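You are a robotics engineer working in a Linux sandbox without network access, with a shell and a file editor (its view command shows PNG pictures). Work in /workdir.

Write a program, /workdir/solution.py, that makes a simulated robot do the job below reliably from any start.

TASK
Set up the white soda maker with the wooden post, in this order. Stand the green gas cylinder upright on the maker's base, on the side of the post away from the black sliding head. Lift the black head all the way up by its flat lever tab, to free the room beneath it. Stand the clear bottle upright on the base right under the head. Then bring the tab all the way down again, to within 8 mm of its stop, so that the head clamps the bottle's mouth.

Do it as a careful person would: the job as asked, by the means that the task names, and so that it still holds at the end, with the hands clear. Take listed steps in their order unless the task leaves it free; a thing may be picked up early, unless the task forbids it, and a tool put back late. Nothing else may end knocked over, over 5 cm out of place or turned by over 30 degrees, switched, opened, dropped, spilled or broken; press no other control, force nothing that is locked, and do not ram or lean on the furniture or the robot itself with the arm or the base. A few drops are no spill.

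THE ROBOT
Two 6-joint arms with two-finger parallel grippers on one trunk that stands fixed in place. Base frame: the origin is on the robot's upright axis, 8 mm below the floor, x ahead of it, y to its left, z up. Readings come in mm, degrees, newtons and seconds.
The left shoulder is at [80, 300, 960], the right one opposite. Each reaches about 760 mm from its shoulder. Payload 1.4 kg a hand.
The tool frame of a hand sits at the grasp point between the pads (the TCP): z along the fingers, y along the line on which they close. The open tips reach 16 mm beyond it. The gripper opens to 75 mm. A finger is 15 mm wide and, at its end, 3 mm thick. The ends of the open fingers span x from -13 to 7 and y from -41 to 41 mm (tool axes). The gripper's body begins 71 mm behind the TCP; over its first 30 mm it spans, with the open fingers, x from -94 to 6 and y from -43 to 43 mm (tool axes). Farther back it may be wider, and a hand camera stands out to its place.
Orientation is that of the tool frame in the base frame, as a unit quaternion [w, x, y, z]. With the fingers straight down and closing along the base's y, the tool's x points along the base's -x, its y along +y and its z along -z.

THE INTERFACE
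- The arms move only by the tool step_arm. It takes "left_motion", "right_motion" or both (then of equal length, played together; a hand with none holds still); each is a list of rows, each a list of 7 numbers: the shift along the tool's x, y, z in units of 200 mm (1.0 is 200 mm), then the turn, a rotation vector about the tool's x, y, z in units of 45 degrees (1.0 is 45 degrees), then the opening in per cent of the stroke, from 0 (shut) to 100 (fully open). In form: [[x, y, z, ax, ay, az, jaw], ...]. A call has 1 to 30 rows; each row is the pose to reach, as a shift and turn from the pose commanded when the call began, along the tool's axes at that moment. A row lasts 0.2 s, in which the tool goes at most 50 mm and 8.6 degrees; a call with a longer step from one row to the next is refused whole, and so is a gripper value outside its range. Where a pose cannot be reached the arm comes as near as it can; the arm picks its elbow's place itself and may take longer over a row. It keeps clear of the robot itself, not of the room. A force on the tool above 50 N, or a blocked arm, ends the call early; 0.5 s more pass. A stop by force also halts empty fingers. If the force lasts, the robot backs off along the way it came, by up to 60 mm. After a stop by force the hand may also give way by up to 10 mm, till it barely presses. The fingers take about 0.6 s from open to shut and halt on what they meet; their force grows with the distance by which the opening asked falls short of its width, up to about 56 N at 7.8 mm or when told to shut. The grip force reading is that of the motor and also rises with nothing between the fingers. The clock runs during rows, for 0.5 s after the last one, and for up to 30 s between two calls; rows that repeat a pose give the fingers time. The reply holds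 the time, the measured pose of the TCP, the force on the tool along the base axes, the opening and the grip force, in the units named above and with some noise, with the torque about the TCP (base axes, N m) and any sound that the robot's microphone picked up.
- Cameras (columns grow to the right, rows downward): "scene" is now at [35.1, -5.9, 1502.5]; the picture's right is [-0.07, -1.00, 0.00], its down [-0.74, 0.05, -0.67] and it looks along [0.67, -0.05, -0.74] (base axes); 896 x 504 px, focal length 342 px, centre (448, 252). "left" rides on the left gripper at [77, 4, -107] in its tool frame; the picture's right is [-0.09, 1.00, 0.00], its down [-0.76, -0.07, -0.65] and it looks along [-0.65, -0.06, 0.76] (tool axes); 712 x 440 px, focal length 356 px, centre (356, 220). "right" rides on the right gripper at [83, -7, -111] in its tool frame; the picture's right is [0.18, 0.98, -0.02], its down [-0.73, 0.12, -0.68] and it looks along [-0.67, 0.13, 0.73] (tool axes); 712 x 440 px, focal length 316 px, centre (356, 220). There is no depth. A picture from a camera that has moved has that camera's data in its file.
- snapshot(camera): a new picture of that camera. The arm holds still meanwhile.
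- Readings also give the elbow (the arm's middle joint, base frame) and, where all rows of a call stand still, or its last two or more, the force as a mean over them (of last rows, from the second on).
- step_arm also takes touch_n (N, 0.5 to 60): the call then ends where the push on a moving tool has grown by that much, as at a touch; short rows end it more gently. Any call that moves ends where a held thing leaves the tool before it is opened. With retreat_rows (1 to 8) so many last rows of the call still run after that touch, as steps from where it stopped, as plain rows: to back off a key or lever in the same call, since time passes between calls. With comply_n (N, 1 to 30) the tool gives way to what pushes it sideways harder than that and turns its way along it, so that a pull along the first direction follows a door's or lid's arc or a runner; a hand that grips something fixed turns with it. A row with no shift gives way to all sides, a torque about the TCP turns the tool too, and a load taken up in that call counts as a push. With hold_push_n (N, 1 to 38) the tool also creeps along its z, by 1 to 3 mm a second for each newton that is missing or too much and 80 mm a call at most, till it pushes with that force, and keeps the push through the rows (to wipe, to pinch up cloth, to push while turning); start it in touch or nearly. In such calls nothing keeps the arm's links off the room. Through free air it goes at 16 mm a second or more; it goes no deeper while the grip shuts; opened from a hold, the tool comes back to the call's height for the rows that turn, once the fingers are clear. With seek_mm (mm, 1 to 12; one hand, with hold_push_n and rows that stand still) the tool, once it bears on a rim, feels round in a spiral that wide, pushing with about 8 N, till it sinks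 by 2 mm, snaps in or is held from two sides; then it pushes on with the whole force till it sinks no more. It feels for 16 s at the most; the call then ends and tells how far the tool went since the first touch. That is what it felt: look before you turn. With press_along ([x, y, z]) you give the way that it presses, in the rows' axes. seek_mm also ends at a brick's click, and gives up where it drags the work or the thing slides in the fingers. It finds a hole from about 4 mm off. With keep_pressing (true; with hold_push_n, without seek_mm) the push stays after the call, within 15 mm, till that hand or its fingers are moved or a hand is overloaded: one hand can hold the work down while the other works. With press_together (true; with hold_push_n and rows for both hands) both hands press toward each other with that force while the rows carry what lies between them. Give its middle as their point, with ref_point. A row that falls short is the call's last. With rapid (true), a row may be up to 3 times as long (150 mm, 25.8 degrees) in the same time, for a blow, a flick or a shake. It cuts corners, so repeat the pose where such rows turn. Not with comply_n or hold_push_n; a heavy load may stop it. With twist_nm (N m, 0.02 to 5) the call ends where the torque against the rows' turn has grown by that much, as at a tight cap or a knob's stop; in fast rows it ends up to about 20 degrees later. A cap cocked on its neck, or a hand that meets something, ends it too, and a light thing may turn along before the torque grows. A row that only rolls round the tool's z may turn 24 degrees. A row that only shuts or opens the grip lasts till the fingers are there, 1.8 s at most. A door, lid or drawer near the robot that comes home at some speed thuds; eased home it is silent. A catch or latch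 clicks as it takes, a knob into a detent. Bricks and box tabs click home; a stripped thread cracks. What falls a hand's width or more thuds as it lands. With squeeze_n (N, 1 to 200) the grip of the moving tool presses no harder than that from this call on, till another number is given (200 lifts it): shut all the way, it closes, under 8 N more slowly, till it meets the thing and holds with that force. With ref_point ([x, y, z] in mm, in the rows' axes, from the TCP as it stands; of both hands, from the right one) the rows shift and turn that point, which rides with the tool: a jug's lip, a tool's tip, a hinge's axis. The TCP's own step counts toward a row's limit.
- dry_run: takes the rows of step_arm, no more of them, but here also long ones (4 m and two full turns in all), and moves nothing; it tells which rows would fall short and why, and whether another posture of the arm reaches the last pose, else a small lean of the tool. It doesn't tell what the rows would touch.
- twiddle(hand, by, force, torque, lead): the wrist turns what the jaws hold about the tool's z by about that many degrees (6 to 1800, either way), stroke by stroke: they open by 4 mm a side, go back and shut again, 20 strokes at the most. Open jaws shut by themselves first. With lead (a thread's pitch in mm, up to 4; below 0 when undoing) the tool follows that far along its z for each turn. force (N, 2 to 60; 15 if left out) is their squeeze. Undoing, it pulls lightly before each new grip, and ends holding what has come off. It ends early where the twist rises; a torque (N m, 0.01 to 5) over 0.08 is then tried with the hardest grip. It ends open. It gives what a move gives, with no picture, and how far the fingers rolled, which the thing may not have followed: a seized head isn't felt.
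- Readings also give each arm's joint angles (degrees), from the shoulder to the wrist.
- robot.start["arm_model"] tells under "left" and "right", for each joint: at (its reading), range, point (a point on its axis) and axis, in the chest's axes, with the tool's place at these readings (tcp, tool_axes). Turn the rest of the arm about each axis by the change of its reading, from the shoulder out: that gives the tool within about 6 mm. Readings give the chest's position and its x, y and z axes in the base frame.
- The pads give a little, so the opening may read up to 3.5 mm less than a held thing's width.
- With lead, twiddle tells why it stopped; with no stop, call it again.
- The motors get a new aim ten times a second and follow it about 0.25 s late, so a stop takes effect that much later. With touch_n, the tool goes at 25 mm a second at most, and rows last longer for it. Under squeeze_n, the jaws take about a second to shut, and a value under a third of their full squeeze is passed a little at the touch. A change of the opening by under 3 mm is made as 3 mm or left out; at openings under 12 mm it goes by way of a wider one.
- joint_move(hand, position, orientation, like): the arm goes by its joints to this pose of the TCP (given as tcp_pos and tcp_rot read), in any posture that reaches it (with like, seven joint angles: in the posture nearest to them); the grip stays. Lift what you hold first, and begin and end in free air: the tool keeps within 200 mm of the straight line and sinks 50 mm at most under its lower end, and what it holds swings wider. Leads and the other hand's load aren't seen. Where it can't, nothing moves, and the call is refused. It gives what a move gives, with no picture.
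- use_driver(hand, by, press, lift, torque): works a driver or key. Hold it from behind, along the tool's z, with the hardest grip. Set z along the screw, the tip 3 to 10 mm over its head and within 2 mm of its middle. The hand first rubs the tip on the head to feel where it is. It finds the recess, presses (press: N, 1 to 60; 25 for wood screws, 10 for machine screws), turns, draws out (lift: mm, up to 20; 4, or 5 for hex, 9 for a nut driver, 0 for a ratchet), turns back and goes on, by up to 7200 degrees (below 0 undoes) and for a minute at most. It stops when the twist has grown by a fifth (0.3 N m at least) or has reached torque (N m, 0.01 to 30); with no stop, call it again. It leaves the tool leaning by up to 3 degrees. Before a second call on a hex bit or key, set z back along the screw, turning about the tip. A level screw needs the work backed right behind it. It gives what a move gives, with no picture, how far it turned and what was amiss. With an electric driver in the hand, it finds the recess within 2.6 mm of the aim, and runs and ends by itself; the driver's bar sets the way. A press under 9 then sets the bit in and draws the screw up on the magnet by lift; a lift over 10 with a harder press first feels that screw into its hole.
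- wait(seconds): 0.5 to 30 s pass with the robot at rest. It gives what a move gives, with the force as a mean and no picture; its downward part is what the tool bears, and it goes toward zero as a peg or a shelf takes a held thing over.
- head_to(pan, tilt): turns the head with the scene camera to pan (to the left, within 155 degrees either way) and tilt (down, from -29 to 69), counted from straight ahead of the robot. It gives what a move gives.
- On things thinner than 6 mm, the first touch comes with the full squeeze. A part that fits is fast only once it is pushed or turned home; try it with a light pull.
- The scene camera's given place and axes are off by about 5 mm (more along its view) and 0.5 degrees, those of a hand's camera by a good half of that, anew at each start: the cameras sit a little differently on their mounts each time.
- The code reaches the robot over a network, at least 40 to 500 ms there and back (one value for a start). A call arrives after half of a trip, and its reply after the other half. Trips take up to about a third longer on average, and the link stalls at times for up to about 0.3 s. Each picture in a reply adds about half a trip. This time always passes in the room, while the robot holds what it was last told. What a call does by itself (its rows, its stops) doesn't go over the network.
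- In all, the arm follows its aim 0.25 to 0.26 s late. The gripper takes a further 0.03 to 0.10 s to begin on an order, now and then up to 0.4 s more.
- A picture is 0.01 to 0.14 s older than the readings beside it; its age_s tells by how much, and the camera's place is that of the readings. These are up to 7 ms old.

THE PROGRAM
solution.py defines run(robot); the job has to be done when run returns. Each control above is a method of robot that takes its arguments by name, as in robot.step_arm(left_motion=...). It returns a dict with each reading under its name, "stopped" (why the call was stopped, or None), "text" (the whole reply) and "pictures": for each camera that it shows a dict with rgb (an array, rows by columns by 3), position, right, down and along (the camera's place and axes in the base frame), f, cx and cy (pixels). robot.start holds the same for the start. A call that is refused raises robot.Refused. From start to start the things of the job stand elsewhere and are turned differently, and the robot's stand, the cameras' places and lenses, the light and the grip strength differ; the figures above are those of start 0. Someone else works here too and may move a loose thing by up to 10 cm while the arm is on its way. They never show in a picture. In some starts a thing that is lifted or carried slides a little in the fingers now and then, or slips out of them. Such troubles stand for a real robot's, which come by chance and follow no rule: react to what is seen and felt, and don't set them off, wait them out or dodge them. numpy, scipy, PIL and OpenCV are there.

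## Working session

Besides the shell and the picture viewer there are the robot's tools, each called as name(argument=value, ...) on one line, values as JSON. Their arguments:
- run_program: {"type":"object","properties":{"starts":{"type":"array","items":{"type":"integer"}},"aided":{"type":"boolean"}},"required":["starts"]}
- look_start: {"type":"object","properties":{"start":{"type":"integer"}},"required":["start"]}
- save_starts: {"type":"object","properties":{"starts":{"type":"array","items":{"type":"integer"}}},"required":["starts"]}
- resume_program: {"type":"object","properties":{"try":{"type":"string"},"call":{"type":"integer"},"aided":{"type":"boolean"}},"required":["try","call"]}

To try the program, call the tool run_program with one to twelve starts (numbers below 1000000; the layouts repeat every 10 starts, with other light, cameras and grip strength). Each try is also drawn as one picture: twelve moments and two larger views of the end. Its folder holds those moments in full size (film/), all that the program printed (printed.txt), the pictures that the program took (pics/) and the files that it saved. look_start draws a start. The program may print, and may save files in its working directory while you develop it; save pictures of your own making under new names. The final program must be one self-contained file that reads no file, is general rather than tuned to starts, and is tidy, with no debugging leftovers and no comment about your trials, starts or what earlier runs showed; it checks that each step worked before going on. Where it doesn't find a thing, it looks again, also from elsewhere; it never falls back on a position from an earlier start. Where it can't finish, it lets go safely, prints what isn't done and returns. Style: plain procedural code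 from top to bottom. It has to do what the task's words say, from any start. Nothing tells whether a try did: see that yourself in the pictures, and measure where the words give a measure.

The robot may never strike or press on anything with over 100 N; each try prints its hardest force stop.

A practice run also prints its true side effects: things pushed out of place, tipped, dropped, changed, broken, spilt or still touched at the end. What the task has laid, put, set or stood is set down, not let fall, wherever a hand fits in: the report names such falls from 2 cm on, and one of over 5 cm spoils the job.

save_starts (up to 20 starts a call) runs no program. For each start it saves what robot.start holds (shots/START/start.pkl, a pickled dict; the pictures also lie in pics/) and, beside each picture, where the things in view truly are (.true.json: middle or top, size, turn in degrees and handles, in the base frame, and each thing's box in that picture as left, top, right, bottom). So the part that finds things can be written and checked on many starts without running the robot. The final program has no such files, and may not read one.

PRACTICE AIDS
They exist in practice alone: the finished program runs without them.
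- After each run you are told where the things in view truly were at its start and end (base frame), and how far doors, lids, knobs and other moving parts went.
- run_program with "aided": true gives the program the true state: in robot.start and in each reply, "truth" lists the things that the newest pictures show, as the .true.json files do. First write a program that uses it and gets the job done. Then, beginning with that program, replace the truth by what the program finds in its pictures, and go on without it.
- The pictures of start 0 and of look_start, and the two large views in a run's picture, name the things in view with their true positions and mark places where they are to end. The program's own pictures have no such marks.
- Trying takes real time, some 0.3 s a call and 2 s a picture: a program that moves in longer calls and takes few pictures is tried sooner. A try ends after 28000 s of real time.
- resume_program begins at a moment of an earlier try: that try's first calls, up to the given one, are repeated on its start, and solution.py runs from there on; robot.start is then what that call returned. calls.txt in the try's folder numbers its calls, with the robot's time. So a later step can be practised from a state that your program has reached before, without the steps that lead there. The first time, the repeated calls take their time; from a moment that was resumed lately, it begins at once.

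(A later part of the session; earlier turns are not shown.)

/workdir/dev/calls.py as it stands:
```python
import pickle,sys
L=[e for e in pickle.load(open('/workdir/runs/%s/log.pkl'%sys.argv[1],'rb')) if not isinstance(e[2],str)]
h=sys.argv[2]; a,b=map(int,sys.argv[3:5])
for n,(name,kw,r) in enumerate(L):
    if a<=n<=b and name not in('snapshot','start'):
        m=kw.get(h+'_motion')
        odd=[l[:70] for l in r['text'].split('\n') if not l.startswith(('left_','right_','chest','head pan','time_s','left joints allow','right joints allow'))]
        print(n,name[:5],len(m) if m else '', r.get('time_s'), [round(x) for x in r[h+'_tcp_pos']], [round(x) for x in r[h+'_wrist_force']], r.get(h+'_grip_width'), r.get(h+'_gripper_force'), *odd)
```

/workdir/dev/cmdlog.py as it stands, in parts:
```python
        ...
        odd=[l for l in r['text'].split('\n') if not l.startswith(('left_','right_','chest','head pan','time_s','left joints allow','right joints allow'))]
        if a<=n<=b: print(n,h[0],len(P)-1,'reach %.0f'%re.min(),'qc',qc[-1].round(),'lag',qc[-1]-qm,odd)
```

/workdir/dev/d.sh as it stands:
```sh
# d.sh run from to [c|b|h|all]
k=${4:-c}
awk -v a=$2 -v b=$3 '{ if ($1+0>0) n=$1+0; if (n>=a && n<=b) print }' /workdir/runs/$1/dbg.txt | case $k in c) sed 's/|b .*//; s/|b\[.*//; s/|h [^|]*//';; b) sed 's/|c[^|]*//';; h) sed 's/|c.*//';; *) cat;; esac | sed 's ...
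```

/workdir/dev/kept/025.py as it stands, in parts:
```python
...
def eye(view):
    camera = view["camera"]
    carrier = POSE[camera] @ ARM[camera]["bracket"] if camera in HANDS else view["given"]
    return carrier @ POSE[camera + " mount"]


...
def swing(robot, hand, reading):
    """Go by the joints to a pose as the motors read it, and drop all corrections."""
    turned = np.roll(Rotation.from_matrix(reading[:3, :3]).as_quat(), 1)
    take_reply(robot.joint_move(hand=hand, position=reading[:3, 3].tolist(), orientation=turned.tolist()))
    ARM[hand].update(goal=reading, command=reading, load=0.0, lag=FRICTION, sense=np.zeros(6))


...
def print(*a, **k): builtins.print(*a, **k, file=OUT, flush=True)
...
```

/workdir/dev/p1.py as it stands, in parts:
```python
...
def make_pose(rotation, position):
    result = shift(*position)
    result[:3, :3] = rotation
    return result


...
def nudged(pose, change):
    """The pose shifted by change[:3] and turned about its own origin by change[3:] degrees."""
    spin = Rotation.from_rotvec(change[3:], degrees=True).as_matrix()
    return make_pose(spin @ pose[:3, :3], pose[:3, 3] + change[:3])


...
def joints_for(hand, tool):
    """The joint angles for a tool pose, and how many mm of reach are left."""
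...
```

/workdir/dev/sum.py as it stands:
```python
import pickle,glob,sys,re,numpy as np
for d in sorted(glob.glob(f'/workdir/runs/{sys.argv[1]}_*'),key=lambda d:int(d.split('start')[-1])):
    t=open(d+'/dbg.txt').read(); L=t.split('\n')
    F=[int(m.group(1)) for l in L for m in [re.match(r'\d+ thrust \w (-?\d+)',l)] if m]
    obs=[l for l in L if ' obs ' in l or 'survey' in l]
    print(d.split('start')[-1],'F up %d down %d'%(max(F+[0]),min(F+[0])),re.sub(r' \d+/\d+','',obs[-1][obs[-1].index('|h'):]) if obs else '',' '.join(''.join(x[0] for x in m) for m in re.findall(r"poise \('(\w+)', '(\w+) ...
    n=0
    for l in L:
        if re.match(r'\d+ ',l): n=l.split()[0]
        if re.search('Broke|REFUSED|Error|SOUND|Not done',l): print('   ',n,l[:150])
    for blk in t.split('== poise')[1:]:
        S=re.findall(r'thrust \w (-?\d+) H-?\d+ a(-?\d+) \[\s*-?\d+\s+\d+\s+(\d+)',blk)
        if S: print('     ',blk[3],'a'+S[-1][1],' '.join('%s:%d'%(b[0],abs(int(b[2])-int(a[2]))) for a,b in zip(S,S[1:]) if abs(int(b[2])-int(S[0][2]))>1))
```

run_program(starts=[200,201,202,203,204,205,206,207,208,209], aided=true)

```text
start 200: the program ran to its end; ended at 420 s after 229 calls; force stops 0; side effects: none; picture: runs/026_start200/film.png
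truly, at the start (base frame, mm): gas cylinder middle [581.0, -206.0, 1021.0], turned 48.0 degrees; soda maker gas cylinder bay top [740.0, -89.0, 908.0], turned -163.0 degrees; soda maker sealing head middle [698.0, 54.0, 1122.0], slid to 44.0 (shut 0.0, open 44.0); soda bottle middle [593.0, 137.0, 988.0], turned 102.0 degrees; soda maker bottle stand top [703.0, 36.0, 908.0], turned -163.0 degrees
truly, at the end (base frame, mm): gas cylinder middle [744.0, -91.0, 1041.0], turned 35.0 degrees; soda maker gas cylinder bay top [741.0, -88.0, 908.0], turned -163.0 degrees; soda maker sealing head middle [699.0, 55.0, 1122.0], slid to 44.0 (shut 0.0, open 44.0); soda bottle middle [709.0, 37.0, 1008.0], turned 88.0 degrees; soda maker bottle stand top [704.0, 36.0, 908.0], turned -163.0 degrees
truly, parts that move: soda maker sealing head slides from 0 (shut) to 44 (open) mm: 44 at the start, -0 to 44 on the way, 44 at the end; soda maker gas button slides from 0 (shut) to 6 (open) mm: -0 at the start, -0 to -0 on the way, -0 at the end

start 201: the program ran to its end; ended at 474 s after 253 calls; force stops 0; side effects: none; picture: runs/026_start201/film.png
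truly, at the start (base frame, mm): gas cylinder middle [621.0, -129.0, 1022.0], turned -151.0 degrees; soda maker gas cylinder bay top [762.0, -82.0, 910.0], turned -159.0 degrees; soda maker sealing head middle [710.0, 57.0, 1124.0], slid to 44.0 (shut 0.0, open 44.0); soda bottle middle [551.0, 133.0, 990.0], turned -40.0 degrees; soda maker bottle stand top [716.0, 39.0, 910.0], turned -159.0 degrees
truly, at the end (base frame, mm): gas cylinder middle [765.0, -82.0, 1042.0], turned -138.0 degrees; soda maker gas cylinder bay top [763.0, -81.0, 910.0], turned -160.0 degrees; soda maker sealing head middle [712.0, 59.0, 1124.0], slid to 44.0 (shut 0.0, open 44.0); soda bottle middle [722.0, 42.0, 1010.0], turned -24.0 degrees; soda maker bottle stand top [718.0, 41.0, 910.0], turned -160.0 degrees
truly, parts that move: soda maker sealing head slides from 0 (shut) to 44 (open) mm: 44 at the start, 0 to 44 on the way, 44 at the end; soda maker gas button slides from 0 (shut) to 6 (open) mm: -0 at the start, -0 to -0 on the way, -0 at the end

start 202: the program ran to its end; ended at 398 s after 229 calls; force stops 0; side effects: none; picture: runs/026_start202/film.png
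truly, at the start (base frame, mm): gas cylinder middle [577.0, -262.0, 1013.0], turned -79.0 degrees; soda maker gas cylinder bay top [651.0, -39.0, 900.0], turned -163.0 degrees; soda maker sealing head middle [608.0, 104.0, 1114.0], slid to 44.0 (shut 0.0, open 44.0); soda bottle middle [516.0, 332.0, 980.0], turned 132.0 degrees; soda maker bottle stand top [614.0, 86.0, 900.0], turned -163.0 degrees; can of lager middle [792.0, -237.0, 955.0], turned 157.0 degrees; soda maker middle [631.0, 28.0, 1048.0], turned -163.0 degrees
truly, at the end (base frame, mm): gas cylinder middle [654.0, -38.0, 1033.0], turned -49.0 degrees; soda maker gas cylinder bay top [651.0, -38.0, 900.0], turned -163.0 degrees; soda maker sealing head middle [608.0, 104.0, 1114.0], slid to 44.0 (shut 0.0, open 44.0); soda bottle middle [617.0, 86.0, 1000.0], turned 115.0 degrees; soda maker bottle stand top [614.0, 86.0, 900.0], turned -163.0 degrees
truly, parts that move: soda maker sealing head slides from 0 (shut) to 44 (open) mm: 44 at the start, -0 to 44 on the way, 44 at the end; soda maker gas button slides from 0 (shut) to 6 (open) mm: -0 at the start, -0 to -0 on the way, -0 at the end

start 203: the program ran to its end; ended at 481 s after 269 calls; force stops 0; side effects: none; picture: runs/026_start203/film.png
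truly, at the start (base frame, mm): gas cylinder middle [704.0, -235.0, 1016.0], turned 87.0 degrees; soda maker gas cylinder bay top [707.0, -6.0, 904.0], turned -176.0 degrees; soda maker sealing head middle [695.0, 143.0, 1118.0], slid to 44.0 (shut 0.0, open 44.0); soda bottle middle [515.0, 351.0, 984.0], turned 152.0 degrees; soda maker bottle stand top [697.0, 124.0, 904.0], turned -176.0 degrees; mayonnaise jar middle [562.0, -164.0, 947.0], turned 169.0 degrees; lid middle [562.0, -164.0, 1005.0], turned 169.0 degrees
truly, at the end (base frame, mm): gas cylinder middle [705.0, -12.0, 1036.0], turned 63.0 degrees; soda maker gas cylinder bay top [710.0, -7.0, 904.0], turned -175.0 degrees; soda maker sealing head middle [697.0, 142.0, 1118.0], slid to 44.0 (shut 0.0, open 44.0); soda bottle middle [702.0, 124.0, 1004.0], turned 168.0 degrees; soda maker bottle stand top [699.0, 123.0, 904.0], turned -175.0 degrees
truly, parts that move: soda maker sealing head slides from 0 (shut) to 44 (open) mm: 44 at the start, -0 to 44 on the way, 44 at the end; soda maker gas button slides from 0 (shut) to 6 (open) mm: -0 at the start, -0 to -0 on the way, -0 at the end

start 204: the program ran to its end; ended at 625 s after 337 calls; force stops 1, the hardest at 54 N; side effects: none; picture: runs/026_start204/film.png
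truly, at the start (base frame, mm): gas cylinder middle [638.0, -397.0, 1004.0], turned 74.0 degrees; soda maker gas cylinder bay top [687.0, -277.0, 892.0], turned 176.0 degrees; soda maker sealing head middle [697.0, -128.0, 1106.0], slid to 44.0 (shut 0.0, open 44.0); soda bottle middle [595.0, 38.0, 972.0], turned 24.0 degrees; soda maker bottle stand top [695.0, -147.0, 892.0], turned 176.0 degrees
truly, at the end (base frame, mm): gas cylinder middle [688.0, -240.0, 1024.0], turned 113.0 degrees; soda maker gas cylinder bay top [694.0, -246.0, 892.0], turned -178.0 degrees; soda maker sealing head middle [689.0, -97.0, 1106.0], slid to 44.0 (shut 0.0, open 44.0); soda bottle middle [692.0, -117.0, 992.0], turned 20.0 degrees; soda maker bottle stand top [689.0, -116.0, 892.0], turned -178.0 degrees
truly, parts that move: soda maker sealing head slides from 0 (shut) to 44 (open) mm: 44 at the start, 0 to 44 on the way, 44 at the end; soda maker gas button slides from 0 (shut) to 6 (open) mm: -0 at the start, -0 to -0 on the way, -0 at the end

start 205: the program ran to its end; ended at 508 s after 265 calls; force stops 0; side effects: none; picture: runs/026_start205/film.png
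truly, at the start (base frame, mm): gas cylinder middle [680.0, -354.0, 1020.0], turned -15.0 degrees; soda maker gas cylinder bay top [674.0, -222.0, 908.0], turned 175.0 degrees; soda maker sealing head middle [688.0, -74.0, 1122.0], slid to 44.0 (shut 0.0, open 44.0); soda bottle middle [647.0, 132.0, 988.0], turned 92.0 degrees; soda maker bottle stand top [686.0, -93.0, 908.0], turned 175.0 degrees; long life milk carton middle [511.0, -428.0, 989.0], turned 29.0 degrees; lid middle [511.0, -428.0, 1089.0], turned 29.0 degrees; soda maker middle [681.0, -152.0, 1055.0], turned 175.0 degrees
truly, at the end (base frame, mm): gas cylinder middle [674.0, -224.0, 1040.0], turned 47.0 degrees; soda maker gas cylinder bay top [675.0, -221.0, 908.0], turned 175.0 degrees; soda maker sealing head middle [688.0, -73.0, 1122.0], slid to 44.0 (shut 0.0, open 44.0); soda bottle middle [688.0, -95.0, 1008.0], turned 56.0 degrees; soda maker bottle stand top [686.0, -92.0, 908.0], turned 175.0 degrees; long life milk carton middle [511.0, -428.0, 989.0], turned 29.0 degrees; lid middle [511.0, -428.0, 1089.0], turned 29.0 degrees
truly, parts that move: soda maker sealing head slides from 0 (shut) to 44 (open) mm: 44 at the start, -0 to 44 on the way, 44 at the end; soda maker gas button slides from 0 (shut) to 6 (open) mm: -0 at the start, -0 to -0 on the way, -0 at the end

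start 206: the program ran to its end; ended at 450 s after 257 calls; force stops 0; side effects: none; picture: runs/026_start206/film.png
truly, at the start (base frame, mm): gas cylinder middle [638.0, -476.0, 1009.0], turned -72.0 degrees; soda maker gas cylinder bay top [663.0, -271.0, 896.0], turned 176.0 degrees; soda maker sealing head middle [673.0, -122.0, 1110.0], slid to 44.0 (shut 0.0, open 44.0); soda bottle middle [520.0, -21.0, 976.0], turned -134.0 degrees; soda maker bottle stand top [672.0, -141.0, 896.0], turned 176.0 degrees; soda maker middle [667.0, -201.0, 1044.0], turned 176.0 degrees; soda maker gas button middle [670.0, -171.0, 1216.0], slid to -0.0 (shut 0.0, open 6.0)
truly, at the end (base frame, mm): gas cylinder middle [665.0, -273.0, 1029.0], turned -35.0 degrees; soda maker gas cylinder bay top [663.0, -271.0, 896.0], turned 176.0 degrees; soda maker sealing head middle [672.0, -122.0, 1110.0], slid to 44.0 (shut 0.0, open 44.0); soda bottle middle [674.0, -142.0, 996.0], turned -148.0 degrees; soda maker bottle stand top [671.0, -141.0, 896.0], turned 176.0 degrees
truly, parts that move: soda maker sealing head slides from 0 (shut) to 44 (open) mm: 44 at the start, -0 to 44 on the way, 44 at the end; soda maker gas button slides from 0 (shut) to 6 (open) mm: -0 at the start, -0 to -0 on the way, -0 at the end

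start 207: the program ran to its end; ended at 684 s after 390 calls; force stops 1, the hardest at 63 N; side effects: none; picture: runs/026_start207/film.png
truly, at the start (base frame, mm): gas cylinder middle [676.0, -291.0, 1018.0], turned -83.0 degrees; soda maker gas cylinder bay top [708.0, -195.0, 906.0], turned -170.0 degrees; soda maker sealing head middle [681.0, -48.0, 1120.0], slid to 44.0 (shut 0.0, open 44.0); soda bottle middle [516.0, 8.0, 986.0], turned 13.0 degrees; soda maker bottle stand top [685.0, -67.0, 906.0], turned -170.0 degrees; can of chickpeas middle [523.0, -228.0, 941.0], turned -106.0 degrees; tin of sauerkraut middle [812.0, 172.0, 945.0], turned -136.0 degrees
truly, at the end (base frame, mm): gas cylinder middle [725.0, -168.0, 1038.0], turned -63.0 degrees; soda maker gas cylinder bay top [724.0, -168.0, 906.0], turned -170.0 degrees; soda maker sealing head middle [698.0, -21.0, 1120.0], slid to 44.0 (shut 0.0, open 44.0); soda bottle middle [702.0, -41.0, 1006.0], turned 5.0 degrees; soda maker bottle stand top [701.0, -40.0, 906.0], turned -170.0 degrees; can of chickpeas middle [523.0, -228.0, 941.0], turned -106.0 degrees
truly, parts that move: soda maker sealing head slides from 0 (shut) to 44 (open) mm: 44 at the start, 0 to 44 on the way, 44 at the end; soda maker gas button slides from 0 (shut) to 6 (open) mm: -0 at the start, -0 to -0 on the way, -0 at the end

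start 208: the program ran to its end; ended at 413 s after 225 calls; force stops 0; side effects: none; picture: runs/026_start208/film.png
truly, at the start (base frame, mm): gas cylinder middle [613.0, -166.0, 1018.0], turned -65.0 degrees; soda maker gas cylinder bay top [674.0, 24.0, 906.0], turned -174.0 degrees; soda maker sealing head middle [660.0, 172.0, 1120.0], slid to 44.0 (shut 0.0, open 44.0); soda bottle middle [500.0, 212.0, 986.0], turned 176.0 degrees; soda maker bottle stand top [662.0, 153.0, 906.0], turned -174.0 degrees; tin of beetroot middle [770.0, -254.0, 941.0], turned 155.0 degrees; muscade spice jar middle [719.0, 323.0, 932.0], turned -137.0 degrees
truly, at the end (base frame, mm): gas cylinder middle [676.0, 23.0, 1038.0], turned -42.0 degrees; soda maker gas cylinder bay top [674.0, 24.0, 906.0], turned -175.0 degrees; soda maker sealing head middle [660.0, 172.0, 1120.0], slid to 44.0 (shut 0.0, open 44.0); soda bottle middle [664.0, 155.0, 1006.0], turned 156.0 degrees; soda maker bottle stand top [662.0, 153.0, 906.0], turned -175.0 degrees
truly, parts that move: soda maker sealing head slides from 0 (shut) to 44 (open) mm: 44 at the start, -0 to 44 on the way, 44 at the end; soda maker gas button slides from 0 (shut) to 6 (open) mm: -0 at the start, -0 to -0 on the way, -0 at the end

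start 209: the program ran to its end; ended at 487 s after 300 calls; force stops 0; side effects: none; picture: runs/026_start209/film.png
truly, at the start (base frame, mm): gas cylinder middle [585.0, -247.0, 1013.0], turned -11.0 degrees; soda maker gas cylinder bay top [720.0, 12.0, 901.0], turned -179.0 degrees; soda maker sealing head middle [717.0, 161.0, 1115.0], slid to 44.0 (shut 0.0, open 44.0); soda bottle middle [645.0, 314.0, 981.0], turned 94.0 degrees; soda maker bottle stand top [717.0, 142.0, 901.0], turned -179.0 degrees; tin of tomatoes middle [742.0, -255.0, 936.0], turned 34.0 degrees; soda maker middle [719.0, 82.0, 1048.0], turned -179.0 degrees
truly, at the end (base frame, mm): gas cylinder middle [724.0, 9.0, 1033.0], turned 7.0 degrees; soda maker gas cylinder bay top [721.0, 14.0, 901.0], turned -178.0 degrees; soda maker sealing head middle [717.0, 163.0, 1115.0], slid to 44.0 (shut 0.0, open 44.0); soda bottle middle [719.0, 145.0, 1001.0], turned 93.0 degrees; soda maker bottle stand top [718.0, 144.0, 901.0], turned -178.0 degrees
truly, parts that move: soda maker sealing head slides from 0 (shut) to 44 (open) mm: 44 at the start, -0 to 44 on the way, 44 at the end; soda maker gas button slides from 0 (shut) to 6 (open) mm: -0 at the start, -0 to -0 on the way, -0 at the end
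```

```bash
cd /workdir; python3 dev/sum.py 026 | cut -c1-200
```

```text
200 F up 12 down -8 |h 0.2 T0.0 |c[1 -72 20]0 d[0 1 -1]0 |b[7 58 20]0 d[2 -1 0]0 lu ld
      l a0 12:20 12:17 12:5 12:0
      l a0 -8:19 -8:8 -8:0
201 F up 27 down -23 |h -0.2 T0.0 |c[2 -71 20]0 d[0 0 0]0 |b[5 59 20]0 d[1 0 0]0 lu ld
      l a0 23:4 27:14 27:15 27:10 27:0
      l a0 -19:3 -23:16 -23:15 -23:10 -23:1
202 F up 12 down -8 |h -0.1 T0.0 |c[2 -70 20]0 d[0 0 -1]0 |b[3 59 20]0 d[1 0 0]0 lu ld
      l a0 12:10 12:12 12:13 12:9 12:0
      l a0 -8:14 -8:15 -8:8 -8:0
203 F up 38 down -27 |h 0.1 T0.0 |c[-5 -74 20]0 d[1 1 0]0 |b[6 61 20]0 d[2 1 0]0 lu ld
      l a-128 34:2 38:9 38:2 38:5 38:3 38:4 38:5 38:7 38:5 38:1
      l a0 -23:2 -27:15 -27:21 -27:6 -27:0
204 F up 38 down -23 |h -0.0 T0.0 |c[-6 -64 20]0 d[-1 0 0]0 |b[4 58 20]0 d[1 -1 0]0 lu lu rd
    126 Broke off: stopped in row 14 (left hand): the force on the tool passed its limit at 54 N (the readings are from after the stop); the commanded pose is
      l a-122 34:1 38:14
      l a-115 30:2 34:10 34:7 34:0
      r a0 -23:6 -23:7 -23:5 -23:8 -23:6 -23:11 -23:2 -23:1
205 F up 38 down -30 |h -0.4 T0.0 |c[0 -73 20]0 d[0 0 0]0 |b[3 57 20]0 d[1 0 0]0 lu ld
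      l a-135 30:2 34:1 38:8 38:5 38:8 38:12 38:6 38:1
      l a-98 -23:4 -27:4 -30:8 -30:9 -30:10 -30:7 -30:0
206 F up 34 down -23 |h -0.1 T0.0 |c[2 -72 20]0 d[-2 0 -1]0 |b[3 60 20]0 d[0 1 0]0 lu rd
      l a-102 30:10 30:9 30:5 30:7 30:6 30:2 34:2
      r a0 -19:1 -23:6 -23:8 -23:8 -23:9 -23:10 -23:0
207 F up 27 down -30 |h -0.4 T0.0 |c[0 -70 20]0 d[-2 1 0]0 |b[2 59 20]0 d[1 0 0]0 lu lu ld
    143 Broke off: stopped in row 15 (right hand): the force on the tool passed its limit at 63 N (the readings are from after the stop); the commanded pose i
    253 Broke off: the right hand is held up.
      l a-15 12:2 16:1 19:1 23:7 23:9 23:8 23:13 23:1
      l a-140 12:4 16:1 19:2 23:5 23:23 27:19 27:7 26:0
      l a-102 -19:2 -23:1 -27:3 -30:13 -30:15 -30:9 -30:0
208 F up 12 down -8 |h 0.3 T0.0 |c[1 -71 20]0 d[-2 -1 0]0 |b[2 61 20]0 d[0 -1 0]0 lu ld
      l a0 12:16 12:13 12:13 12:1
      l a0 -8:16 -8:17 -8:0
209 F up 19 down -16 |h 0.0 T0.0 |c[2 -76 20]0 d[1 -1 0]0 |b[3 60 20]0 d[2 -1 0]0 lu ld
    45 Broke off: the right hand is held up.
    45 REFUSED joint_move it found no way there; nothing moved
    45 Broke off: it found no way there; nothing moved.
      l a-8 16:1 19:15 19:13 19:14 19:1
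      l a0 -16:10 -16:6 -16:8 -16:7 -16:9 -16:3 -16:0
```

```bash
cd /workdir; echo 204; bash dev/d.sh 026_start204 74 128 h | grep -v way_to | cut -c1-130 | tail -22; echo 207;  bash dev/d.sh 026_start207 80 256 h | grep -v way_to | grep -v "obs" | cut -c1-110; echo 209; bash dev/d.sh 026_start209 30 50 c | cut -c1-140; python3 dev/calls.py 026_start209 right 34 52
```

```text
204
 plan_lifting 2.39 [117.5 -33.2 -2.6 0.6 -49.1 95 43.8 7.7 83.8]
 plan_lifting 3.16 [121.8 3.5 22.3 -0.6 -52 36 16.6 -17.9 85.3]
77 obs r e[-1.8 -2.3 -4.3 -0.7 0.4 3.1] miss[0 1 -4] L0.0 w70 |m 92/90[-1 1 1 0] |h 88/94 -0.3 T0.0 
80 obs r e[-0.6 -3.2 -2.2 -0.2 1.5 1.4] miss[-1 -1 -1] L0.0 w0 |m 92/96[-1 1 1 0] |h 87/0 -0.1 T0.0 
84 obs r e[-1.1 -1 -2.3 -0.4 1.6 1.3] miss[0 0 0] L0.0 w0 |m 92/94[-2 1 1 0] |h 87/0 -0.0 T0.0 
87 obs r e[-1.5 -0.7 -3.1 -0.2 1.8 1.3] miss[-1 0 2] L0.0 w0 |m 90/96[-2 1 1 0] |h 86/0 0.0 T0.0 
== poise ('left', 'up') 136.6
94 obs l e[-6.7 5 7.7 -0.9 -1.5 1.3] miss[2 2 -3] L0.0 w75 |m 88/74[-1 1 1 0] |h 87/71 -0.4 T0.0 
97 obs l e[-13.3 1.1 7.9 0.8 -1.6 0.3] miss[-1 0 -1] L0.0 w28 |m 89/82[-2 1 1 0] |h 87/73 -0.2 T0.0 
100 obs l e[-13 0.9 7.8 0.9 -1.5 0.2] miss[-1 0 1] L0.0 w28 |m 88/89[-2 1 1 0] |h 86/71 -0.3 T0.0 
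103 obs l e[-11.6 3.7 6.7 0.7 -1.3 0.2] miss[-1 0 2] L0.0 w28 |m 89/84[-2 1 1 0] |h 84/71 -0.2 T0.0 
108 thrust l 8 H0 a0 [ -2 119 235] r -10 H-0 a16 [-51 94 23]
110 thrust l 12 H0 a0 [ -2 119 235] r -14 H-0 a16 [-49 95 23]
112 thrust l 16 H0 a0 [ -2 119 236] r -19 H-0 a16 [-49 94 22]
114 thrust l 19 H0 a-2 [ -2 120 235] r -23 H-0 a16 [-49 94 22]
116 thrust l 23 H0 a-42 [ -2 120 236] r -24 H-0 a16 [-49 95 23]
118 thrust l 27 H3 a-70 [ -2 119 236] r -23 H-3 a16 [-49 95 22]
120 thrust l 30 H7 a-90 [ -2 119 236] r -21 H-9 a16 [-46 79 23]
122 thrust l 34 H8 a-108 [ -2 120 237] r -21 H-10 a16 [-45 75 23]
124 thrust l 38 H8 a-122 [ -2 119 251] r -21 H-10 a16 [-44 74 23]
126 STOPPED stopped in row 14 (left hand): the force on the tool passed its limit at 54 N (the readings are from after the stop); 
Broke off: stopped in row 14 (left hand): the force on the tool passed its limit at 54 N (the readings are from after the stop); t
207
== poise ('left', 'up') 147.1
123 thrust l 8 H0 a0 [ -2 119 230] r -10 H-0 a16 [-41 46 28]
125 thrust l 12 H0 a0 [ -3 119 232] r -14 H-0 a16 [-40 45 28]
127 thrust l 16 H0 a0 [ -2 119 233] r -19 H-0 a16 [-39 47 28]
129 thrust l 19 H0 a0 [ -2 119 232] r -23 H-0 a16 [-41 43 28]
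131 thrust l 23 H0 a0 [ -2 119 239] r -28 H-0 a16 [-41 46 27]
133 thrust l 23 H0 a0 [ -2 119 248] r -28 H-0 a16 [-40 46 28]
135 thrust l 23 H0 a0 [ -2 119 256] r -27 H-0 a16 [-41 43 28]
137 thrust l 23 H0 a0 [ -5 120 269] r -27 H-0 a16 [-40 44 28]
139 thrust l 23 H0 a-15 [ -2 122 270] r -27 H-0 a16 [-39 44 27]
143 STOPPED stopped in row 15 (right hand): the force on the tool passed its limit at 63 N (the readings are f
Broke off: stopped in row 15 (right hand): the force on the tool passed its limit at 63 N (the readings are fr
170 survey |m[1 7 3 1] |h 35.7 T35.7 
 plan_lifting 0.90 [114.9 -64 -1.6 -0.1 -51.7 49.3 41.8 -5 -0.1]
 plan_lifting 1.36 [121.2 -1.8 11.7 -0.1 -48.4 90.7 27.2 -75.1 -50.4]
== poise ('left', 'up') 339.3
222 thrust l 8 H0 a0 [ 0 118 266] r -10 H-0 a16 [-49 47 25]
226 thrust l 12 H0 a0 [ -7 112 270] r -14 H-0 a16 [-47 48 25]
230 thrust l 16 H0 a0 [ -8 112 271] r -19 H-0 a16 [-49 46 25]
234 thrust l 19 H0 a0 [ -8 112 273] r -23 H-0 a16 [-52 44 25]
238 thrust l 23 H0 a0 [ -9 113 278] r -28 H-0 a16 [-54 43 25]
240 thrust l 23 H3 a-78 [ -6 111 255] r -27 H-4 a16 [-55 40 25]
242 thrust l 27 H1 a-8 [ -5 117 274] r -28 H-2 a16 [-52 40 25]
244 thrust l 27 H8 a-100 [ -7 117 281] r -25 H-10 a16 [-69 -17 19]
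246 thrust l 26 H10 a-140 [ -8 120 281] r -30 H-13 a16 [-68 -13 18]
Broke off: the right hand is held up.
209
32 obs r e[1.9 2.7 -7.3 0.7 1.4 6.3] miss[0 1 0] L0.0 w75 |m 90/91[-1 4 -3 1] |c 77/96[-142 -326 0]0 d[-2 1 1]0 
45 STOPPED stopped (right hand): the held thing left the tool; the commanded pose is now the measured one
Broke off: the right hand is held up.
REFUSED joint_move it found no way there; nothing moved
Broke off: it found no way there; nothing moved.
 way_to 0.02 [-4 18 2.9]
34 step_ 3 48.0 [582, -248, 1048] [1, -1, 2] 57.6 51.1
35 step_ 2 49.1 [583, -248, 1050] [1, 0, -6] 57.6 50.9
36 step_ 2 50.2 [582, -247, 1050] [2, 0, -6] 57.6 51.1
37 step_ 2 51.3 [582, -247, 1051] [3, 0, -6] 57.6 51.3
38 step_ 1 52.2 [582, -248, 1051] [4, 0, -4] 57.6 51.1
39 step_ 1 53.1 [582, -248, 1052] [2, 0, -8] 57.6 50.9
40 step_ 1 54.0 [582, -247, 1052] [1, 0, -7] 57.6 50.9
41 step_ 1 54.9 [582, -247, 1052] [3, 0, -9] 57.6 51.0
42 step_ 1 56.0 [582, -248, 1052] [0, 1, -7] 57.6 51.1
43 step_ 1 56.9 [582, -248, 1053] [0, 1, -11] 57.6 51.2
44 step_ 1 57.8 [579, -248, 1118] [0, 1, -1] 58.8 0.1
45 joint  58.6 [577, -245, 1144] [-1, -1, 1] 23.8 51.0 stopped (right hand): the held thing left the tool; the commanded pose
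46 joint  59.4 [577, -245, 1144] [1, 0, 0] 23.8 51.3
47 step_ 21 64.3 [574, -250, 1130] [1, 4, 28] 23.6 50.6
48 joint  65.2 [574, -250, 1129] [0, 3, 30] 23.6 51.0
49 step_ 9 67.9 [574, -248, 1144] [1, 1, 1] 23.6 51.0
50 step_ 3 69.4 [574, -246, 1138] [1, 1, -2] 41.6 0.2
51 step_ 9 71.9 [482, -306, 1138] [4, 0, 0] 41.6 0.0
52 step_ 9 74.8 [329, -278, 1123] [0, 2, -2] 41.6 0.0
```

```bash
cd /workdir; grep -l "hold_push" dev/*.py dev/kept/*.py dev/v1/* dev/v2/* 2>/dev/null; cat dev/mkres.py; echo ----; cat dev/e9.py; python3 - <<'P'
import pickle
L=pickle.load(open('/workdir/runs/026_start204/log.pkl','rb'))
print(L[126][2]['text'][:1500])
P
```

```text
dev/e6.py
dev/kept/011.py
# mkres.py run n body.py -> /tmp/e.py with the state at obs n embedded
import pickle,sys,base64
S=pickle.load(open(f'/workdir/runs/{sys.argv[1]}/states.pkl','rb'))[int(sys.argv[2])]
open('/tmp/e.py','w').write('''

def restore():
    import pickle,base64
    p,a,par=pickle.loads(base64.b64decode(%r)); POSE.update(p); ARM.update(a); PARENT.update(par)
def lead(h,F,P):
    q=ARM[h]['joints']; T=links(h,q+0.1*np.eye(7,6))[-1]; loc=np.linalg.inv(POSE[h])@POSE['maker']@np.r_[P,1]
    X=(T@loc)[:,:3]; return np.degrees((X[:6]-X[6])@(POSE['maker'][:3,:3]@F)/np.radians(.1)/1000/STIFFNESS)
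'''%base64.b64encode(pickle.dumps(S[:3]))+open(sys.argv[3]).read())
----
def run(robot):
    restore(); h,g='left','right'
    settle(robot,h); grip(robot,h,0.); tip=lambda k:(relative(POSE['maker'],POSE[k])@shift(z=16))[:3,3]
    along=lambda a:(relative(POSE['maker'],POSE[h])@shift(z=a))[:3,3]
    Q={k:ARM[k]['joints'] for k in HANDS}; C={k:joints_for(k,ARM[k]['command'])[0] for k in HANDS}; R={k:ARM[k]['reading'] for k in HANDS}
    def show(tag):
        look(robot,'scene'); t=TRUTH['soda maker sealing head']; print(tag,*[difference(R[k],ARM[k]['reading'])[1:5] for k in HANDS],'w',ARM[h]['width'],'up %.1f'%(44-t['now']),t['centre'])
    def static(L):
        s=np.minimum(np.arange(1,11),8)[:,None]/8
        send(robot,{k:links(k,joints_for(k,ARM[k]['command'])[0]*(1-s)+(Q[k]+L[k])*s)[-1] for k in HANDS})
    D=strength(g,Q[g],-UP)*18/26.5; print('C-Q',C[h]-Q[h],C[g]-Q[g],ARM[h]['lag'].tolist(),'D',D)
    for F in (0,8,14,20,24,28,31,34,37,40,20,0):
        A=np.linspace(0,-220,111); a=A[(abs(sag(h,Q[h][None],UP*F,A)[:,3])<17.5).argmax()]
        static({h:C[h]-Q[h]+sag(h,Q[h],UP*F,a),g:C[g]-Q[g]+sag(g,Q[g],-UP*D,16)+8*sag(g,Q[g])}); r=robot.last
        q=ARM[h]['joints']; T=links(h,q+0.1*np.eye(7,6))[-1]; J=np.array([difference(T[6],t) for t in T[:6]])/np.radians(.1)*np.repeat((1e-3,np.pi/180),3)
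        tau=-J@np.r_[r['left_wrist_force'],r['left_moment']]
        show('F%d a%d read%s spring%s'%(F,a,tau[1:4],(np.radians(joints_for(h,ARM[h]['command'])[0]-q)*STIFFNESS)[1:4]))
time_s: 226.3
left_tcp_pos: [679.7, -55.5, 1145.3]
left_tcp_rot: [0.62, 0.63, 0.334, 0.327]
left_wrist_force: [-32.2, 23.3, -10.5]
left_moment: [-0.36, -0.63, -1.01]
left_grip_width: 12.1
left_gripper_force: 56.9
left_joint angles: [33.1, 49.3, 0.0, 50.5, -8.8, 88.8, -89.9]
left_elbow: [245.0, 180.3, 1132.0]
right_tcp_pos: [641.9, -125.0, 909.6]
right_tcp_rot: [0.306, 0.59, 0.692, 0.28]
right_wrist_force: [-9.5, -1.6, 4.4]
right_moment: [0.25, -0.57, -0.17]
right_grip_width: 0.0
right_gripper_force: 42.8
right_joint angles: [15.4, 39.7, 0.0, 85.4, 6.7, 100.1, 91.8]
right_elbow: [242.0, -250.0, 1162.9]
left joints allow a turn about the tool's z of: [20.0, -30.0]
right joints allow a turn about the tool's z of: [20.0, -50.0]
chest position: [-0.1, 0.1, 960.1]
chest axes: [[1.0, -0.0003, 0.0003], [0.0003, 1.0, -0.0003], [-0.0003, 0.0003, 1.0]]
head pan, tilt: [-5.1, 38.0]
stops so far: 1, the hardest at 54 N
stopped in row 14 (left hand): the force on the tool passed its limit at 54 N (the readings are from after the stop); the commanded pose is now the measured one
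```

```bash
cd /workdir; cat dev/e6.py; cut -c1-200 runs/011_start10/dbg.txt | head -20; grep -A3 "^126\|^143 " runs/026_start207/dbg.txt | cut -c1-100 | head -3;  python3 dev/calls.py 026_start207 right 98 146 | cut -c1-120 | awk 'NR<9 || NR>26'
```

```text
def run(robot):
    begin(robot)
    for hand in HANDS:
        move(robot, hand, [shift(-127, 0, 35) @ POSE[hand]])
        park(robot, hand)
    survey(robot)
    h='right'; arm=ARM[h]
    bring_out(robot,h); arm['opening']=0.
    T=shift(-42,70,DECK)@facing(8,32,90)@shift(z=-16)
    move(robot,h,way_to(h,POSE['maker']@shift(-20,0,40)@T)); observe(robot,h)
    move(robot,h,[POSE['maker']@T],50)
    g=arm['goal']; q=joints_for(h,g)[0]; print('sag',sag(h,q)*10); r0=arm['reading']
    def show(tag,r):
        take_reply(r); print(tag,r['time_s'],difference(r0,arm['reading']),r[h+'_wrist_force'],r['stopped'],[l for l in r['text'].split('\n')[21:] if 'chest' not in l and 'head pan' not in l])
    for F,keep in ((12,False),(20,False),(27,False),(22,True)):
        cmds=[links(h,q-f*sag(h,q))[-1] for f in list(np.linspace(0,F,13)[1:])+[F]*10]
        rows=[(difference(np.eye(4),relative(arm['command'],p))/np.repeat((200,45),3)).tolist()+[0] for p in cmds]
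        r=robot.step_arm(right_motion=rows,hold_push_n=F,press_along=(-arm['command'][2,:3]).tolist(),**({'keep_pressing':True} if keep else {})); show('push %d'%F,r)
        show('wait',robot.wait(seconds=1))
        if keep:
            show('left',robot.step_arm(left_motion=[[0,0,.02*k,0,0,0,100] for k in range(1,9)]))
        show('still',robot.step_arm(right_motion=[[0]*7]))
        swing(robot,h,shift(z=10)@g); show('swing',robot.last)
        move(robot,h,[POSE['maker']@T],50)
18 survey |m[2 -4 0 -1] |h 0.0 T0.0 |c[-186 -138 0]0 d[2 -2 0]0 |b[-74 189 0]0 d[2 0 0]0
    way_to 0.65 [-68.  75.  14.]
23 obs r e[5.2 -8.1 -11.5 -0. 3. 2.8] miss[-1 0 1] L0.0 w0 |m 75/96[3 -4 0 -1] |h 93/0 -0.1 T0.0 |c 96/0[-187 -137 0]0 d[0 -2 0]0 |b 78/96[-74 189 0]0 d[1 0 0]0
sag [  0.   -4.7  -3.2 -12.1  -1.1   2.2]
push 12 45.6 [  2.8   4.5 -10.2   1.2  -1.5   0.6] [-5.0, -1.9, 14.4] None []
wait 47.4 [  2.8   4.5 -10.2   1.2  -1.5   0.6] [-4.6, -2.4, 14.6] None []
still 48.3 [  2.8   4.5 -10.2   1.2  -1.5   0.6] [-5.0, -2.3, 14.2] None []
swing 49.3 [ 3.9  3.3  0.9  0.9 -0.6  0.4] [-4.3, -1.7, -0.9] None []
30 STOPPED stopped in row 22 (right hand): the arm was blocked (hand on something outside); the commanded pose is now the measured one
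push 20 56.0 [ 6.   8.  -2.9  5.4 -8.6  1.4] [-12.2, -5.6, 5.1] stopped in row 22 (right hand): the arm was blocked (hand on something outside); the commanded pose is now the measured one ['stops so f
wait 57.8 [ 9.7  9.4 -1.7  5.1 -8.3  1.2] [-5.2, -2.6, 0.7] None ['stops so far: 1']
still 58.7 [ 9.7  9.4 -1.7  5.1 -8.3  1.2] [-4.0, -2.0, 0.2] None ['stops so far: 1']
swing 59.7 [ 3.2  2.   1.6  0.8 -0.4  0.1] [4.1, 3.0, -1.9] None []
35 STOPPED stopped in row 14 (right hand): the arm was blocked (hand on something outside); the commanded pose is now the measured one
push 27 64.2 [-6.1 -0.1 -5.5  4.3 -6.5  1.4] [-17.0, -9.2, 3.4] stopped in row 14 (right hand): the arm was blocked (hand on something outside); the commanded pose is now the measured one ['stops so f
wait 65.9 [10.7  7.3 -1.6  5.  -7.8  1.2] [-2.6, -0.4, 0.7] None ['stops so far: 2']
still 66.8 [10.7  7.3 -1.6  5.  -7.8  1.2] [-1.4, -0.7, 0.2] None ['stops so far: 2']
swing 67.8 [ 4.3 -0.1  1.8  1.1 -0.4  0.2] [-0.7, -1.7, -3.7] None []
40 STOPPED stopped in row 22 (right hand): the arm was blocked (hand on something outside); the commanded pose is now the measured one
push 22 74.3 [  9.3   3.5  -3.    5.9 -10.    0.5] [-2.7, -1.2, 2.6] stopped in row 22 (right hand): the arm was blocked (hand on something outside); the commanded pose is now the measured one ['stops
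143 STOPPED stopped in row 15 (right hand): the force on the tool passed its limit at 63 N (the read
Broke off: stopped in row 15 (right hand): the force on the tool passed its limit at 63 N (the readi
    way_to 0.02 [ -4.1 -17.1   0.9]
98 step_ 1 142.9 [630, -87, 936] [4, 2, -2] 0.0 35.5
99 step_ 2 144.1 [631, -85, 928] [-1, 0, 2] 0.0 36.0
100 step_ 11 147.1 [634, -84, 924] [3, 2, 9] 0.0 35.2
101 joint  148.4 [634, -84, 924] [1, 0, 9] 0.0 35.4
105 step_  155.9 [634, -84, 924] [1, 0, 10] 0.0 36.0
108 step_  158.8 [634, -84, 924] [1, 1, 9] 0.0 35.7
111 step_  161.8 [634, -84, 924] [1, 0, 10] 0.0 35.9
114 step_  163.8 [634, -84, 924] [0, 0, 10] 0.0 35.9
133 step_ 28 215.8 [636, -84, 924] [4, 2, 10] 0.0 36.0
134 step_  216.9 [636, -84, 924] [2, 0, 10] 0.0 35.4
135 step_ 28 223.4 [635, -87, 924] [3, 2, 10] 0.0 35.7
136 step_  224.6 [635, -87, 924] [0, 0, 9] 0.0 36.2
137 step_ 28 230.9 [636, -86, 924] [0, 0, 9] 0.0 35.9
138 step_  232.0 [636, -85, 924] [1, 1, 9] 0.0 35.7
139 step_ 28 238.4 [637, -86, 924] [1, 1, 10] 0.0 35.9
142 step_  240.6 [637, -87, 924] [-2, -1, 8] 0.0 35.6
143 step_ 28 244.2 [620, -184, 906] [0, -1, 3] 0.0 0.0 stops so far: 1, the hardest at 63 N stopped in row 15 (right han
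144 joint  245.1 [620, -183, 906] [0, -1, 3] 0.0 0.0 stops so far: 1, the hardest at 63 N
145 joint  246.0 [620, -183, 908] [6, 2, 0] 0.0 0.1 stops so far: 1, the hardest at 63 N
146 step_  247.3 [620, -183, 907] [0, 0, 0] 0.0 0.1 stops so far: 1, the hardest at 63 N
```

```bash
cd /workdir; cat > dev/peak.py <<'P'
# peak.py run hand from to : measured joints after, and commanded joints at the peak of each long call
import pickle,sys
exec(open('/workdir/dev/p1.py').read())
np.set_printoptions(suppress=True,linewidth=200,precision=0)
def pose(r,h): return make_pose(Rotation.from_quat(np.roll(r[h+'_tcp_rot'],-1)).as_matrix(),r[h+'_tcp_pos'])
L=[e for e in pickle.load(open('/workdir/runs/%s/log.pkl'%sys.argv[1],'rb')) if not isinstance(e[2],str)]
h=sys.argv[2]; a,b=map(int,sys.argv[3:5]); C=pose(L[0][2],h)
for n,(name,kw,r) in enumerate(L):
    if name=='joint_move' and kw['hand']==h: C=make_pose(Rotation.from_quat(np.roll(kw['orientation'],-1)).as_matrix(),kw['position'])
    if name=='step_arm' and h+'_motion' in kw:
        P=[C@nudged(np.eye(4),np.array(row[:6])*np.repeat((200,45),3)) for row in kw[h+'_motion']]; C=P[-1]
        if a<=n<=b and len(P)==28:
            qc,re=joints_for(h,np.array(P)); qm,rm=joints_for(h,pose(r,h))
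            print(n,'t',r['time_s'],'peak',qc[13],'end',qc[-1],'meas',qm,'reach %.0f'%rm,np.array(r[h+'_tcp_pos']),np.array(r[h+'_wrist_force']),r[h+'_grip_width'])
P
python3 dev/peak.py 026_start207 left 129 250 | sed 's/\. / /g; s/\.\]/]/g; s/  */ /g'; echo; python3 dev/peak.py 026_start204 left 120 127| sed 's/\. / /g; s/\.\]/]/g; s/  */ /g'; grep plan_lifting runs/026_start207/dbg.txt;  bash dev/d.sh 026_start207 217 240 h | grep obs | cut -c1-130
```

```text
129 t 201.1 peak [-14 49 34 -25 41 -92] end [-14 56 38 -10 40 -88] meas [-14 58 42 -7 41 -88] reach 15 [ 671 -2 1114] [ 0 -0 -4] 11.6
131 t 208.5 peak [-14 46 35 -31 41 -93] end [-14 55 41 -12 40 -88] meas [-14 57 42 -8 40 -88] reach 15 [ 670 -2 1121] [23 -6 0] 11.6
133 t 215.8 peak [-14 48 31 -27 41 -93] end [-14 57 36 -9 40 -88] meas [-14 58 39 -7 40 -89] reach 13 [ 670 -1 1129] [17 -5 0] 11.6
135 t 223.4 peak [-14 49 27 -25 41 -93] end [-14 58 33 -6 40 -88] meas [-14 60 33 -2 41 -88] reach 8 [ 671 -1 1138] [20 -5 1] 11.6
137 t 230.9 peak [-14 50 23 -21 41 -93] end [-14 59 29 -3 40 -88] meas [-14 60 30 1 41 -88] reach 5 [ 668 -1 1151] [-5 1 -4] 11.6
139 t 238.4 peak [-14 50 22 -18 41 -93] end [-14 61 22 2 40 -88] meas [-14 63 22 6 42 -87] reach -0 [ 671 2 1152] [-1 2 -8] 11.6
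143 t 244.2 peak [-11 49 22 -6 42 -94] end [-14 60 22 2 40 -88] meas [-13 63 22 10 43 -86] reach 0 [ 668 6 1150] [-2 0 -3] 11.9
222 t 377.4 peak [-14 55 27 -6 40 -90] end [-14 57 28 -2 39 -89] meas [-14 59 30 2 40 -88] reach 5 [ 672 5 1154] [-1 -0 -2] 11.6
226 t 386.2 peak [-14 55 24 -9 39 -91] end [-14 59 27 -1 39 -89] meas [-14 60 29 2 40 -88] reach 4 [ 673 5 1154] [-4 1 -1] 11.6
230 t 394.7 peak [-14 54 23 -13 39 -92] end [-14 59 27 -1 39 -89] meas [-14 61 27 3 40 -88] reach 3 [ 674 5 1156] [15 -4 2] 11.9
234 t 403.3 peak [-14 52 22 -16 39 -93] end [-14 59 26 -0 39 -89] meas [-14 61 27 3 39 -88] reach 3 [ 674 6 1158] [14 -4 0] 11.9
238 t 411.9 peak [-14 49 22 -20 39 -94] end [-14 60 24 1 39 -89] meas [-14 63 22 6 40 -88] reach 1 [ 674 7 1164] [17 -4 10] 11.6
240 t 419.1 peak [-13 50 22 -11 39 -94] end [-14 60 22 2 39 -89] meas [-14 63 23 8 40 -88] reach 2 [ 677 5 1141] [13 -4 -1] 11.6
242 t 427.0 peak [-13 45 28 -29 39 -95] end [-14 55 35 -7 39 -89] meas [-14 57 34 -3 38 -89] reach 8 [ 677 11 1160] [-1 -2 -1] 11.9
244 t 434.9 peak [-11 49 22 -12 40 -95] end [-14 60 23 1 39 -89] meas [-13 61 24 6 39 -88] reach 2 [ 674 11 1166] [ 6 -0 1] 11.6
246 t 442.3 peak [-10 49 22 -6 41 -94] end [-14 60 22 2 39 -89] meas [-13 61 22 9 40 -87] reach 1 [ 673 14 1167] [-2 3 -3] 11.6

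120 t 207.5 peak [-31 46 33 -36 -1 98] end [-34 58 41 -15 3 91] meas [-34 59 42 -10 2 90] reach 15 [ 696 -81 1104] [-8 5 -4] 11.7
122 t 214.7 peak [-31 44 33 -36 -1 99] end [-34 58 41 -15 3 91] meas [-34 59 42 -9 3 90] reach 15 [ 695 -81 1106] [ 1 -1 -0] 11.7
124 t 221.8 peak [-31 43 31 -35 -0 100] end [-34 58 39 -14 3 91] meas [-34 59 39 -8 3 90] reach 13 [ 695 -81 1119] [-5 4 -2] 11.7
126 t 226.3 peak [-31 44 27 -31 0 100] end [-34 58 35 -11 3 91] meas [-33 49 50 -9 1 90] reach 26 [ 680 -56 1145] [-32 23 -10] 12.1
    plan_lifting 1.12 [112.7 -64.9  -5.7  -0.4 -45.1  45.2  39.8 -11.3   4.1]
    plan_lifting 15.52 [118.2  -2.5  -1.    0.9 -43.9  95.   26.6 -76.5 -51.9]
    plan_lifting 0.90 [114.9 -64.   -1.6  -0.1 -51.7  49.3  41.8  -5.   -0.1]
    plan_lifting 1.36 [121.2  -1.8  11.7  -0.1 -48.4  90.7  27.2 -75.1 -50.4]
224 obs l e[-7.8 9.5 6.7 -0.8 -1.2 -1.9] miss[1 2 -1] L4.0 w12 |m 91/91[1 8 3 0] |h 81/77 35.5 T34.9 
228 obs l e[-6.9 10.7 6.1 -0.7 -1.3 -1.9] miss[2 2 -3] L4.0 w12 |m 91/90[1 8 3 1] |h 86/78 35.4 T35.0 
232 obs l e[-6.3 10.5 5.9 -0.8 -1.1 -2 ] miss[3 3 -3] L4.0 w12 |m 92/90[1 8 3 0] |h 83/78 35.7 T35.1 
236 obs l e[-5 11.5 5.5 -0.8 -1.2 -2 ] miss[4 3 -2] L4.0 w12 |m 93/92[1 7 3 0] |h 81/80 37.8 T37.3 
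```

```bash
cd /workdir; grep -n "plan_lifting\|poise" runs/026_start203/dbg.txt runs/026_start205/dbg.txt | cut -c1-140; grep "thrust" runs/026_start203/dbg.txt | head -1;  grep "obs l" runs/026_start203/dbg.txt | head -5 | cut -c1-60; python3 dev/peak.py 026_start203 left 120 160 | sed 's/\. / /g; s/\.\]/]/g; s/  */ /g' | tail -9; grep "thrust" runs/026_start205/dbg.txt | head -1;  grep "obs l" runs/026_start205/dbg.txt | head -4 | cut -c1-60; python3 dev/peak.py 026_start205 left 110 140 | sed 's/\. / /g; s/\.\]/]/g; s/  */ /g' | tail -7
```

```text
runs/026_start203/dbg.txt:16:    plan_lifting 0.75 [122.3  -0.1  22.1  -0.1 -44.6  65.5  28.2   5.4  81.6]
runs/026_start203/dbg.txt:17:    plan_lifting 269.17 [112.   14.6  -6.    0.9 -45.8  95.   20.7  -4.9 -75.4]
runs/026_start203/dbg.txt:23:== poise ('left', 'up') 144.5
runs/026_start203/dbg.txt:66:== poise ('left', 'down') 366.8
runs/026_start205/dbg.txt:16:    plan_lifting 0.70 [123.   -2.   24.   -0.7 -49.2  56.8  38.4  12.8  87.2]
runs/026_start205/dbg.txt:17:    plan_lifting 3.15 [122.    9.7   4.3  -1.  -27.4  82.8  18.7 -25.3 -90.1]
runs/026_start205/dbg.txt:23:== poise ('left', 'up') 152.2
runs/026_start205/dbg.txt:62:== poise ('left', 'down') 364.0
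114 thrust l 8 H0 a0 [ 22 124 236] r -10 H-0 a16 [-45  67  22]
100 obs l e[-2.9 5.7 -4.8 -0.8 2. -0.7] miss[1 1 -4] L0.0 w7
103 obs l e[4.6 5.6 -7.3 -2. 1.9 1.6] miss[-1 -1 -1] L0.0 w2
106 obs l e[4. 2.3 -7.8 -1.7 1.7 1.6] miss[0 1 0] L0.0 w28 |
109 obs l e[4.4 1.1 -8. -2.2 1.5 1.6] miss[-1 -1 0] L0.0 w28
148 obs l e[5.1 0.6 -9.9 -2. 1.5 1.3] miss[2 -2 3] L4.0 w12 
130 t 226.9 peak [ -6 16 77 -55 -13 -101] end [ -8 28 85 -35 -11 -92] meas [ -8 30 86 -29 -10 -92] reach 100 [ 695 192 1144] [11 -1 -4] 11.5
132 t 234.3 peak [ -6 15 76 -54 -13 -101] end [ -8 27 84 -33 -11 -92] meas [ -8 30 85 -27 -10 -92] reach 97 [ 696 194 1146] [ 9 -2 -7] 11.8
134 t 241.3 peak [ -6 15 75 -53 -13 -101] end [ -8 27 84 -33 -11 -92] meas [ -8 30 84 -26 -10 -92] reach 95 [ 696 193 1152] [12 -1 -2] 11.8
136 t 248.5 peak [ -6 15 74 -52 -13 -101] end [ -8 27 83 -32 -11 -92] meas [ -8 30 84 -26 -10 -91] reach 95 [ 696 194 1154] [14 -4 -3] 11.8
138 t 255.8 peak [ -6 15 74 -52 -13 -101] end [ -8 27 82 -31 -11 -92] meas [ -8 30 84 -26 -10 -92] reach 93 [ 696 193 1158] [11 -2 -3] 11.5
140 t 262.9 peak [ -6 15 73 -51 -13 -101] end [ -8 27 82 -30 -11 -92] meas [ -8 29 83 -24 -10 -92] reach 90 [ 696 194 1163] [13 -2 0] 11.8
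142 t 270.0 peak [ -6 14 72 -50 -13 -101] end [ -8 27 81 -29 -11 -92] meas [ -8 29 81 -22 -10 -92] reach 86 [ 697 193 1170] [ 1 -1 -3] 11.8
144 t 277.1 peak [ -6 14 71 -48 -13 -101] end [ -8 26 80 -28 -11 -92] meas [ -8 29 80 -21 -10 -92] reach 83 [ 697 193 1175] [ 6 -1 -3] 11.8
146 t 284.2 peak [ -6 14 70 -47 -13 -101] end [ -8 26 79 -27 -11 -92] meas [ -8 29 80 -20 -10 -92] reach 83 [ 697 193 1176] [11 -3 -2] 11.8
113 thrust l 8 H0 a0 [ 24 123 236] r -10 H-0 a16 [-49  54  23]
96 obs l e[0.1 1.3 -2.6 0.8 0.7 1. ] miss[1 2 -4] L0.0 w75 |
99 obs l e[8.6 2.3 -13.8 0.4 2.3 5.2] miss[-1 0 -1] L0.0 w28
102 obs l e[7.9 -0.7 -14.2 0.9 2.2 5.1] miss[-1 0 1] L0.0 w2
106 obs l e[7.4 -1.4 -15.4 0.4 2.4 4.8] miss[1 1 1] L0.0 w28
127 t 235.4 peak [ -26 33 46 -43 -24 -103] end [-29 45 54 -22 -22 -95] meas [-29 48 56 -17 -22 -94] reach 35 [ 696 -24 1149] [ 6 -4 -3] 11.6
129 t 242.8 peak [ -26 31 45 -43 -24 -104] end [-29 45 54 -22 -22 -95] meas [-29 48 55 -16 -22 -94] reach 33 [ 696 -24 1156] [ 9 -4 -2] 11.6
131 t 250.1 peak [ -26 31 44 -41 -24 -104] end [-29 45 52 -20 -22 -95] meas [-29 48 53 -14 -21 -95] reach 31 [ 695 -25 1162] [ 7 -3 -3] 11.6
133 t 257.4 peak [ -26 32 42 -40 -24 -104] end [-29 46 51 -19 -22 -95] meas [-29 48 52 -13 -21 -94] reach 28 [ 694 -24 1170] [11 -6 0] 11.6
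135 t 264.9 peak [ -26 33 40 -38 -24 -104] end [-29 47 49 -17 -22 -95] meas [-29 48 49 -11 -21 -94] reach 25 [ 694 -24 1181] [ 1 0 -2] 11.6
137 t 272.5 peak [ -26 34 37 -35 -24 -104] end [-29 48 46 -14 -22 -95] meas [-29 49 47 -8 -21 -94] reach 21 [ 694 -24 1187] [ 6 -1 0] 11.6
139 t 280.0 peak [ -26 34 35 -33 -24 -104] end [-29 48 44 -13 -22 -95] meas [-29 49 45 -7 -21 -94] reach 20 [ 695 -25 1187] [-9 6 -6] 11.6
```

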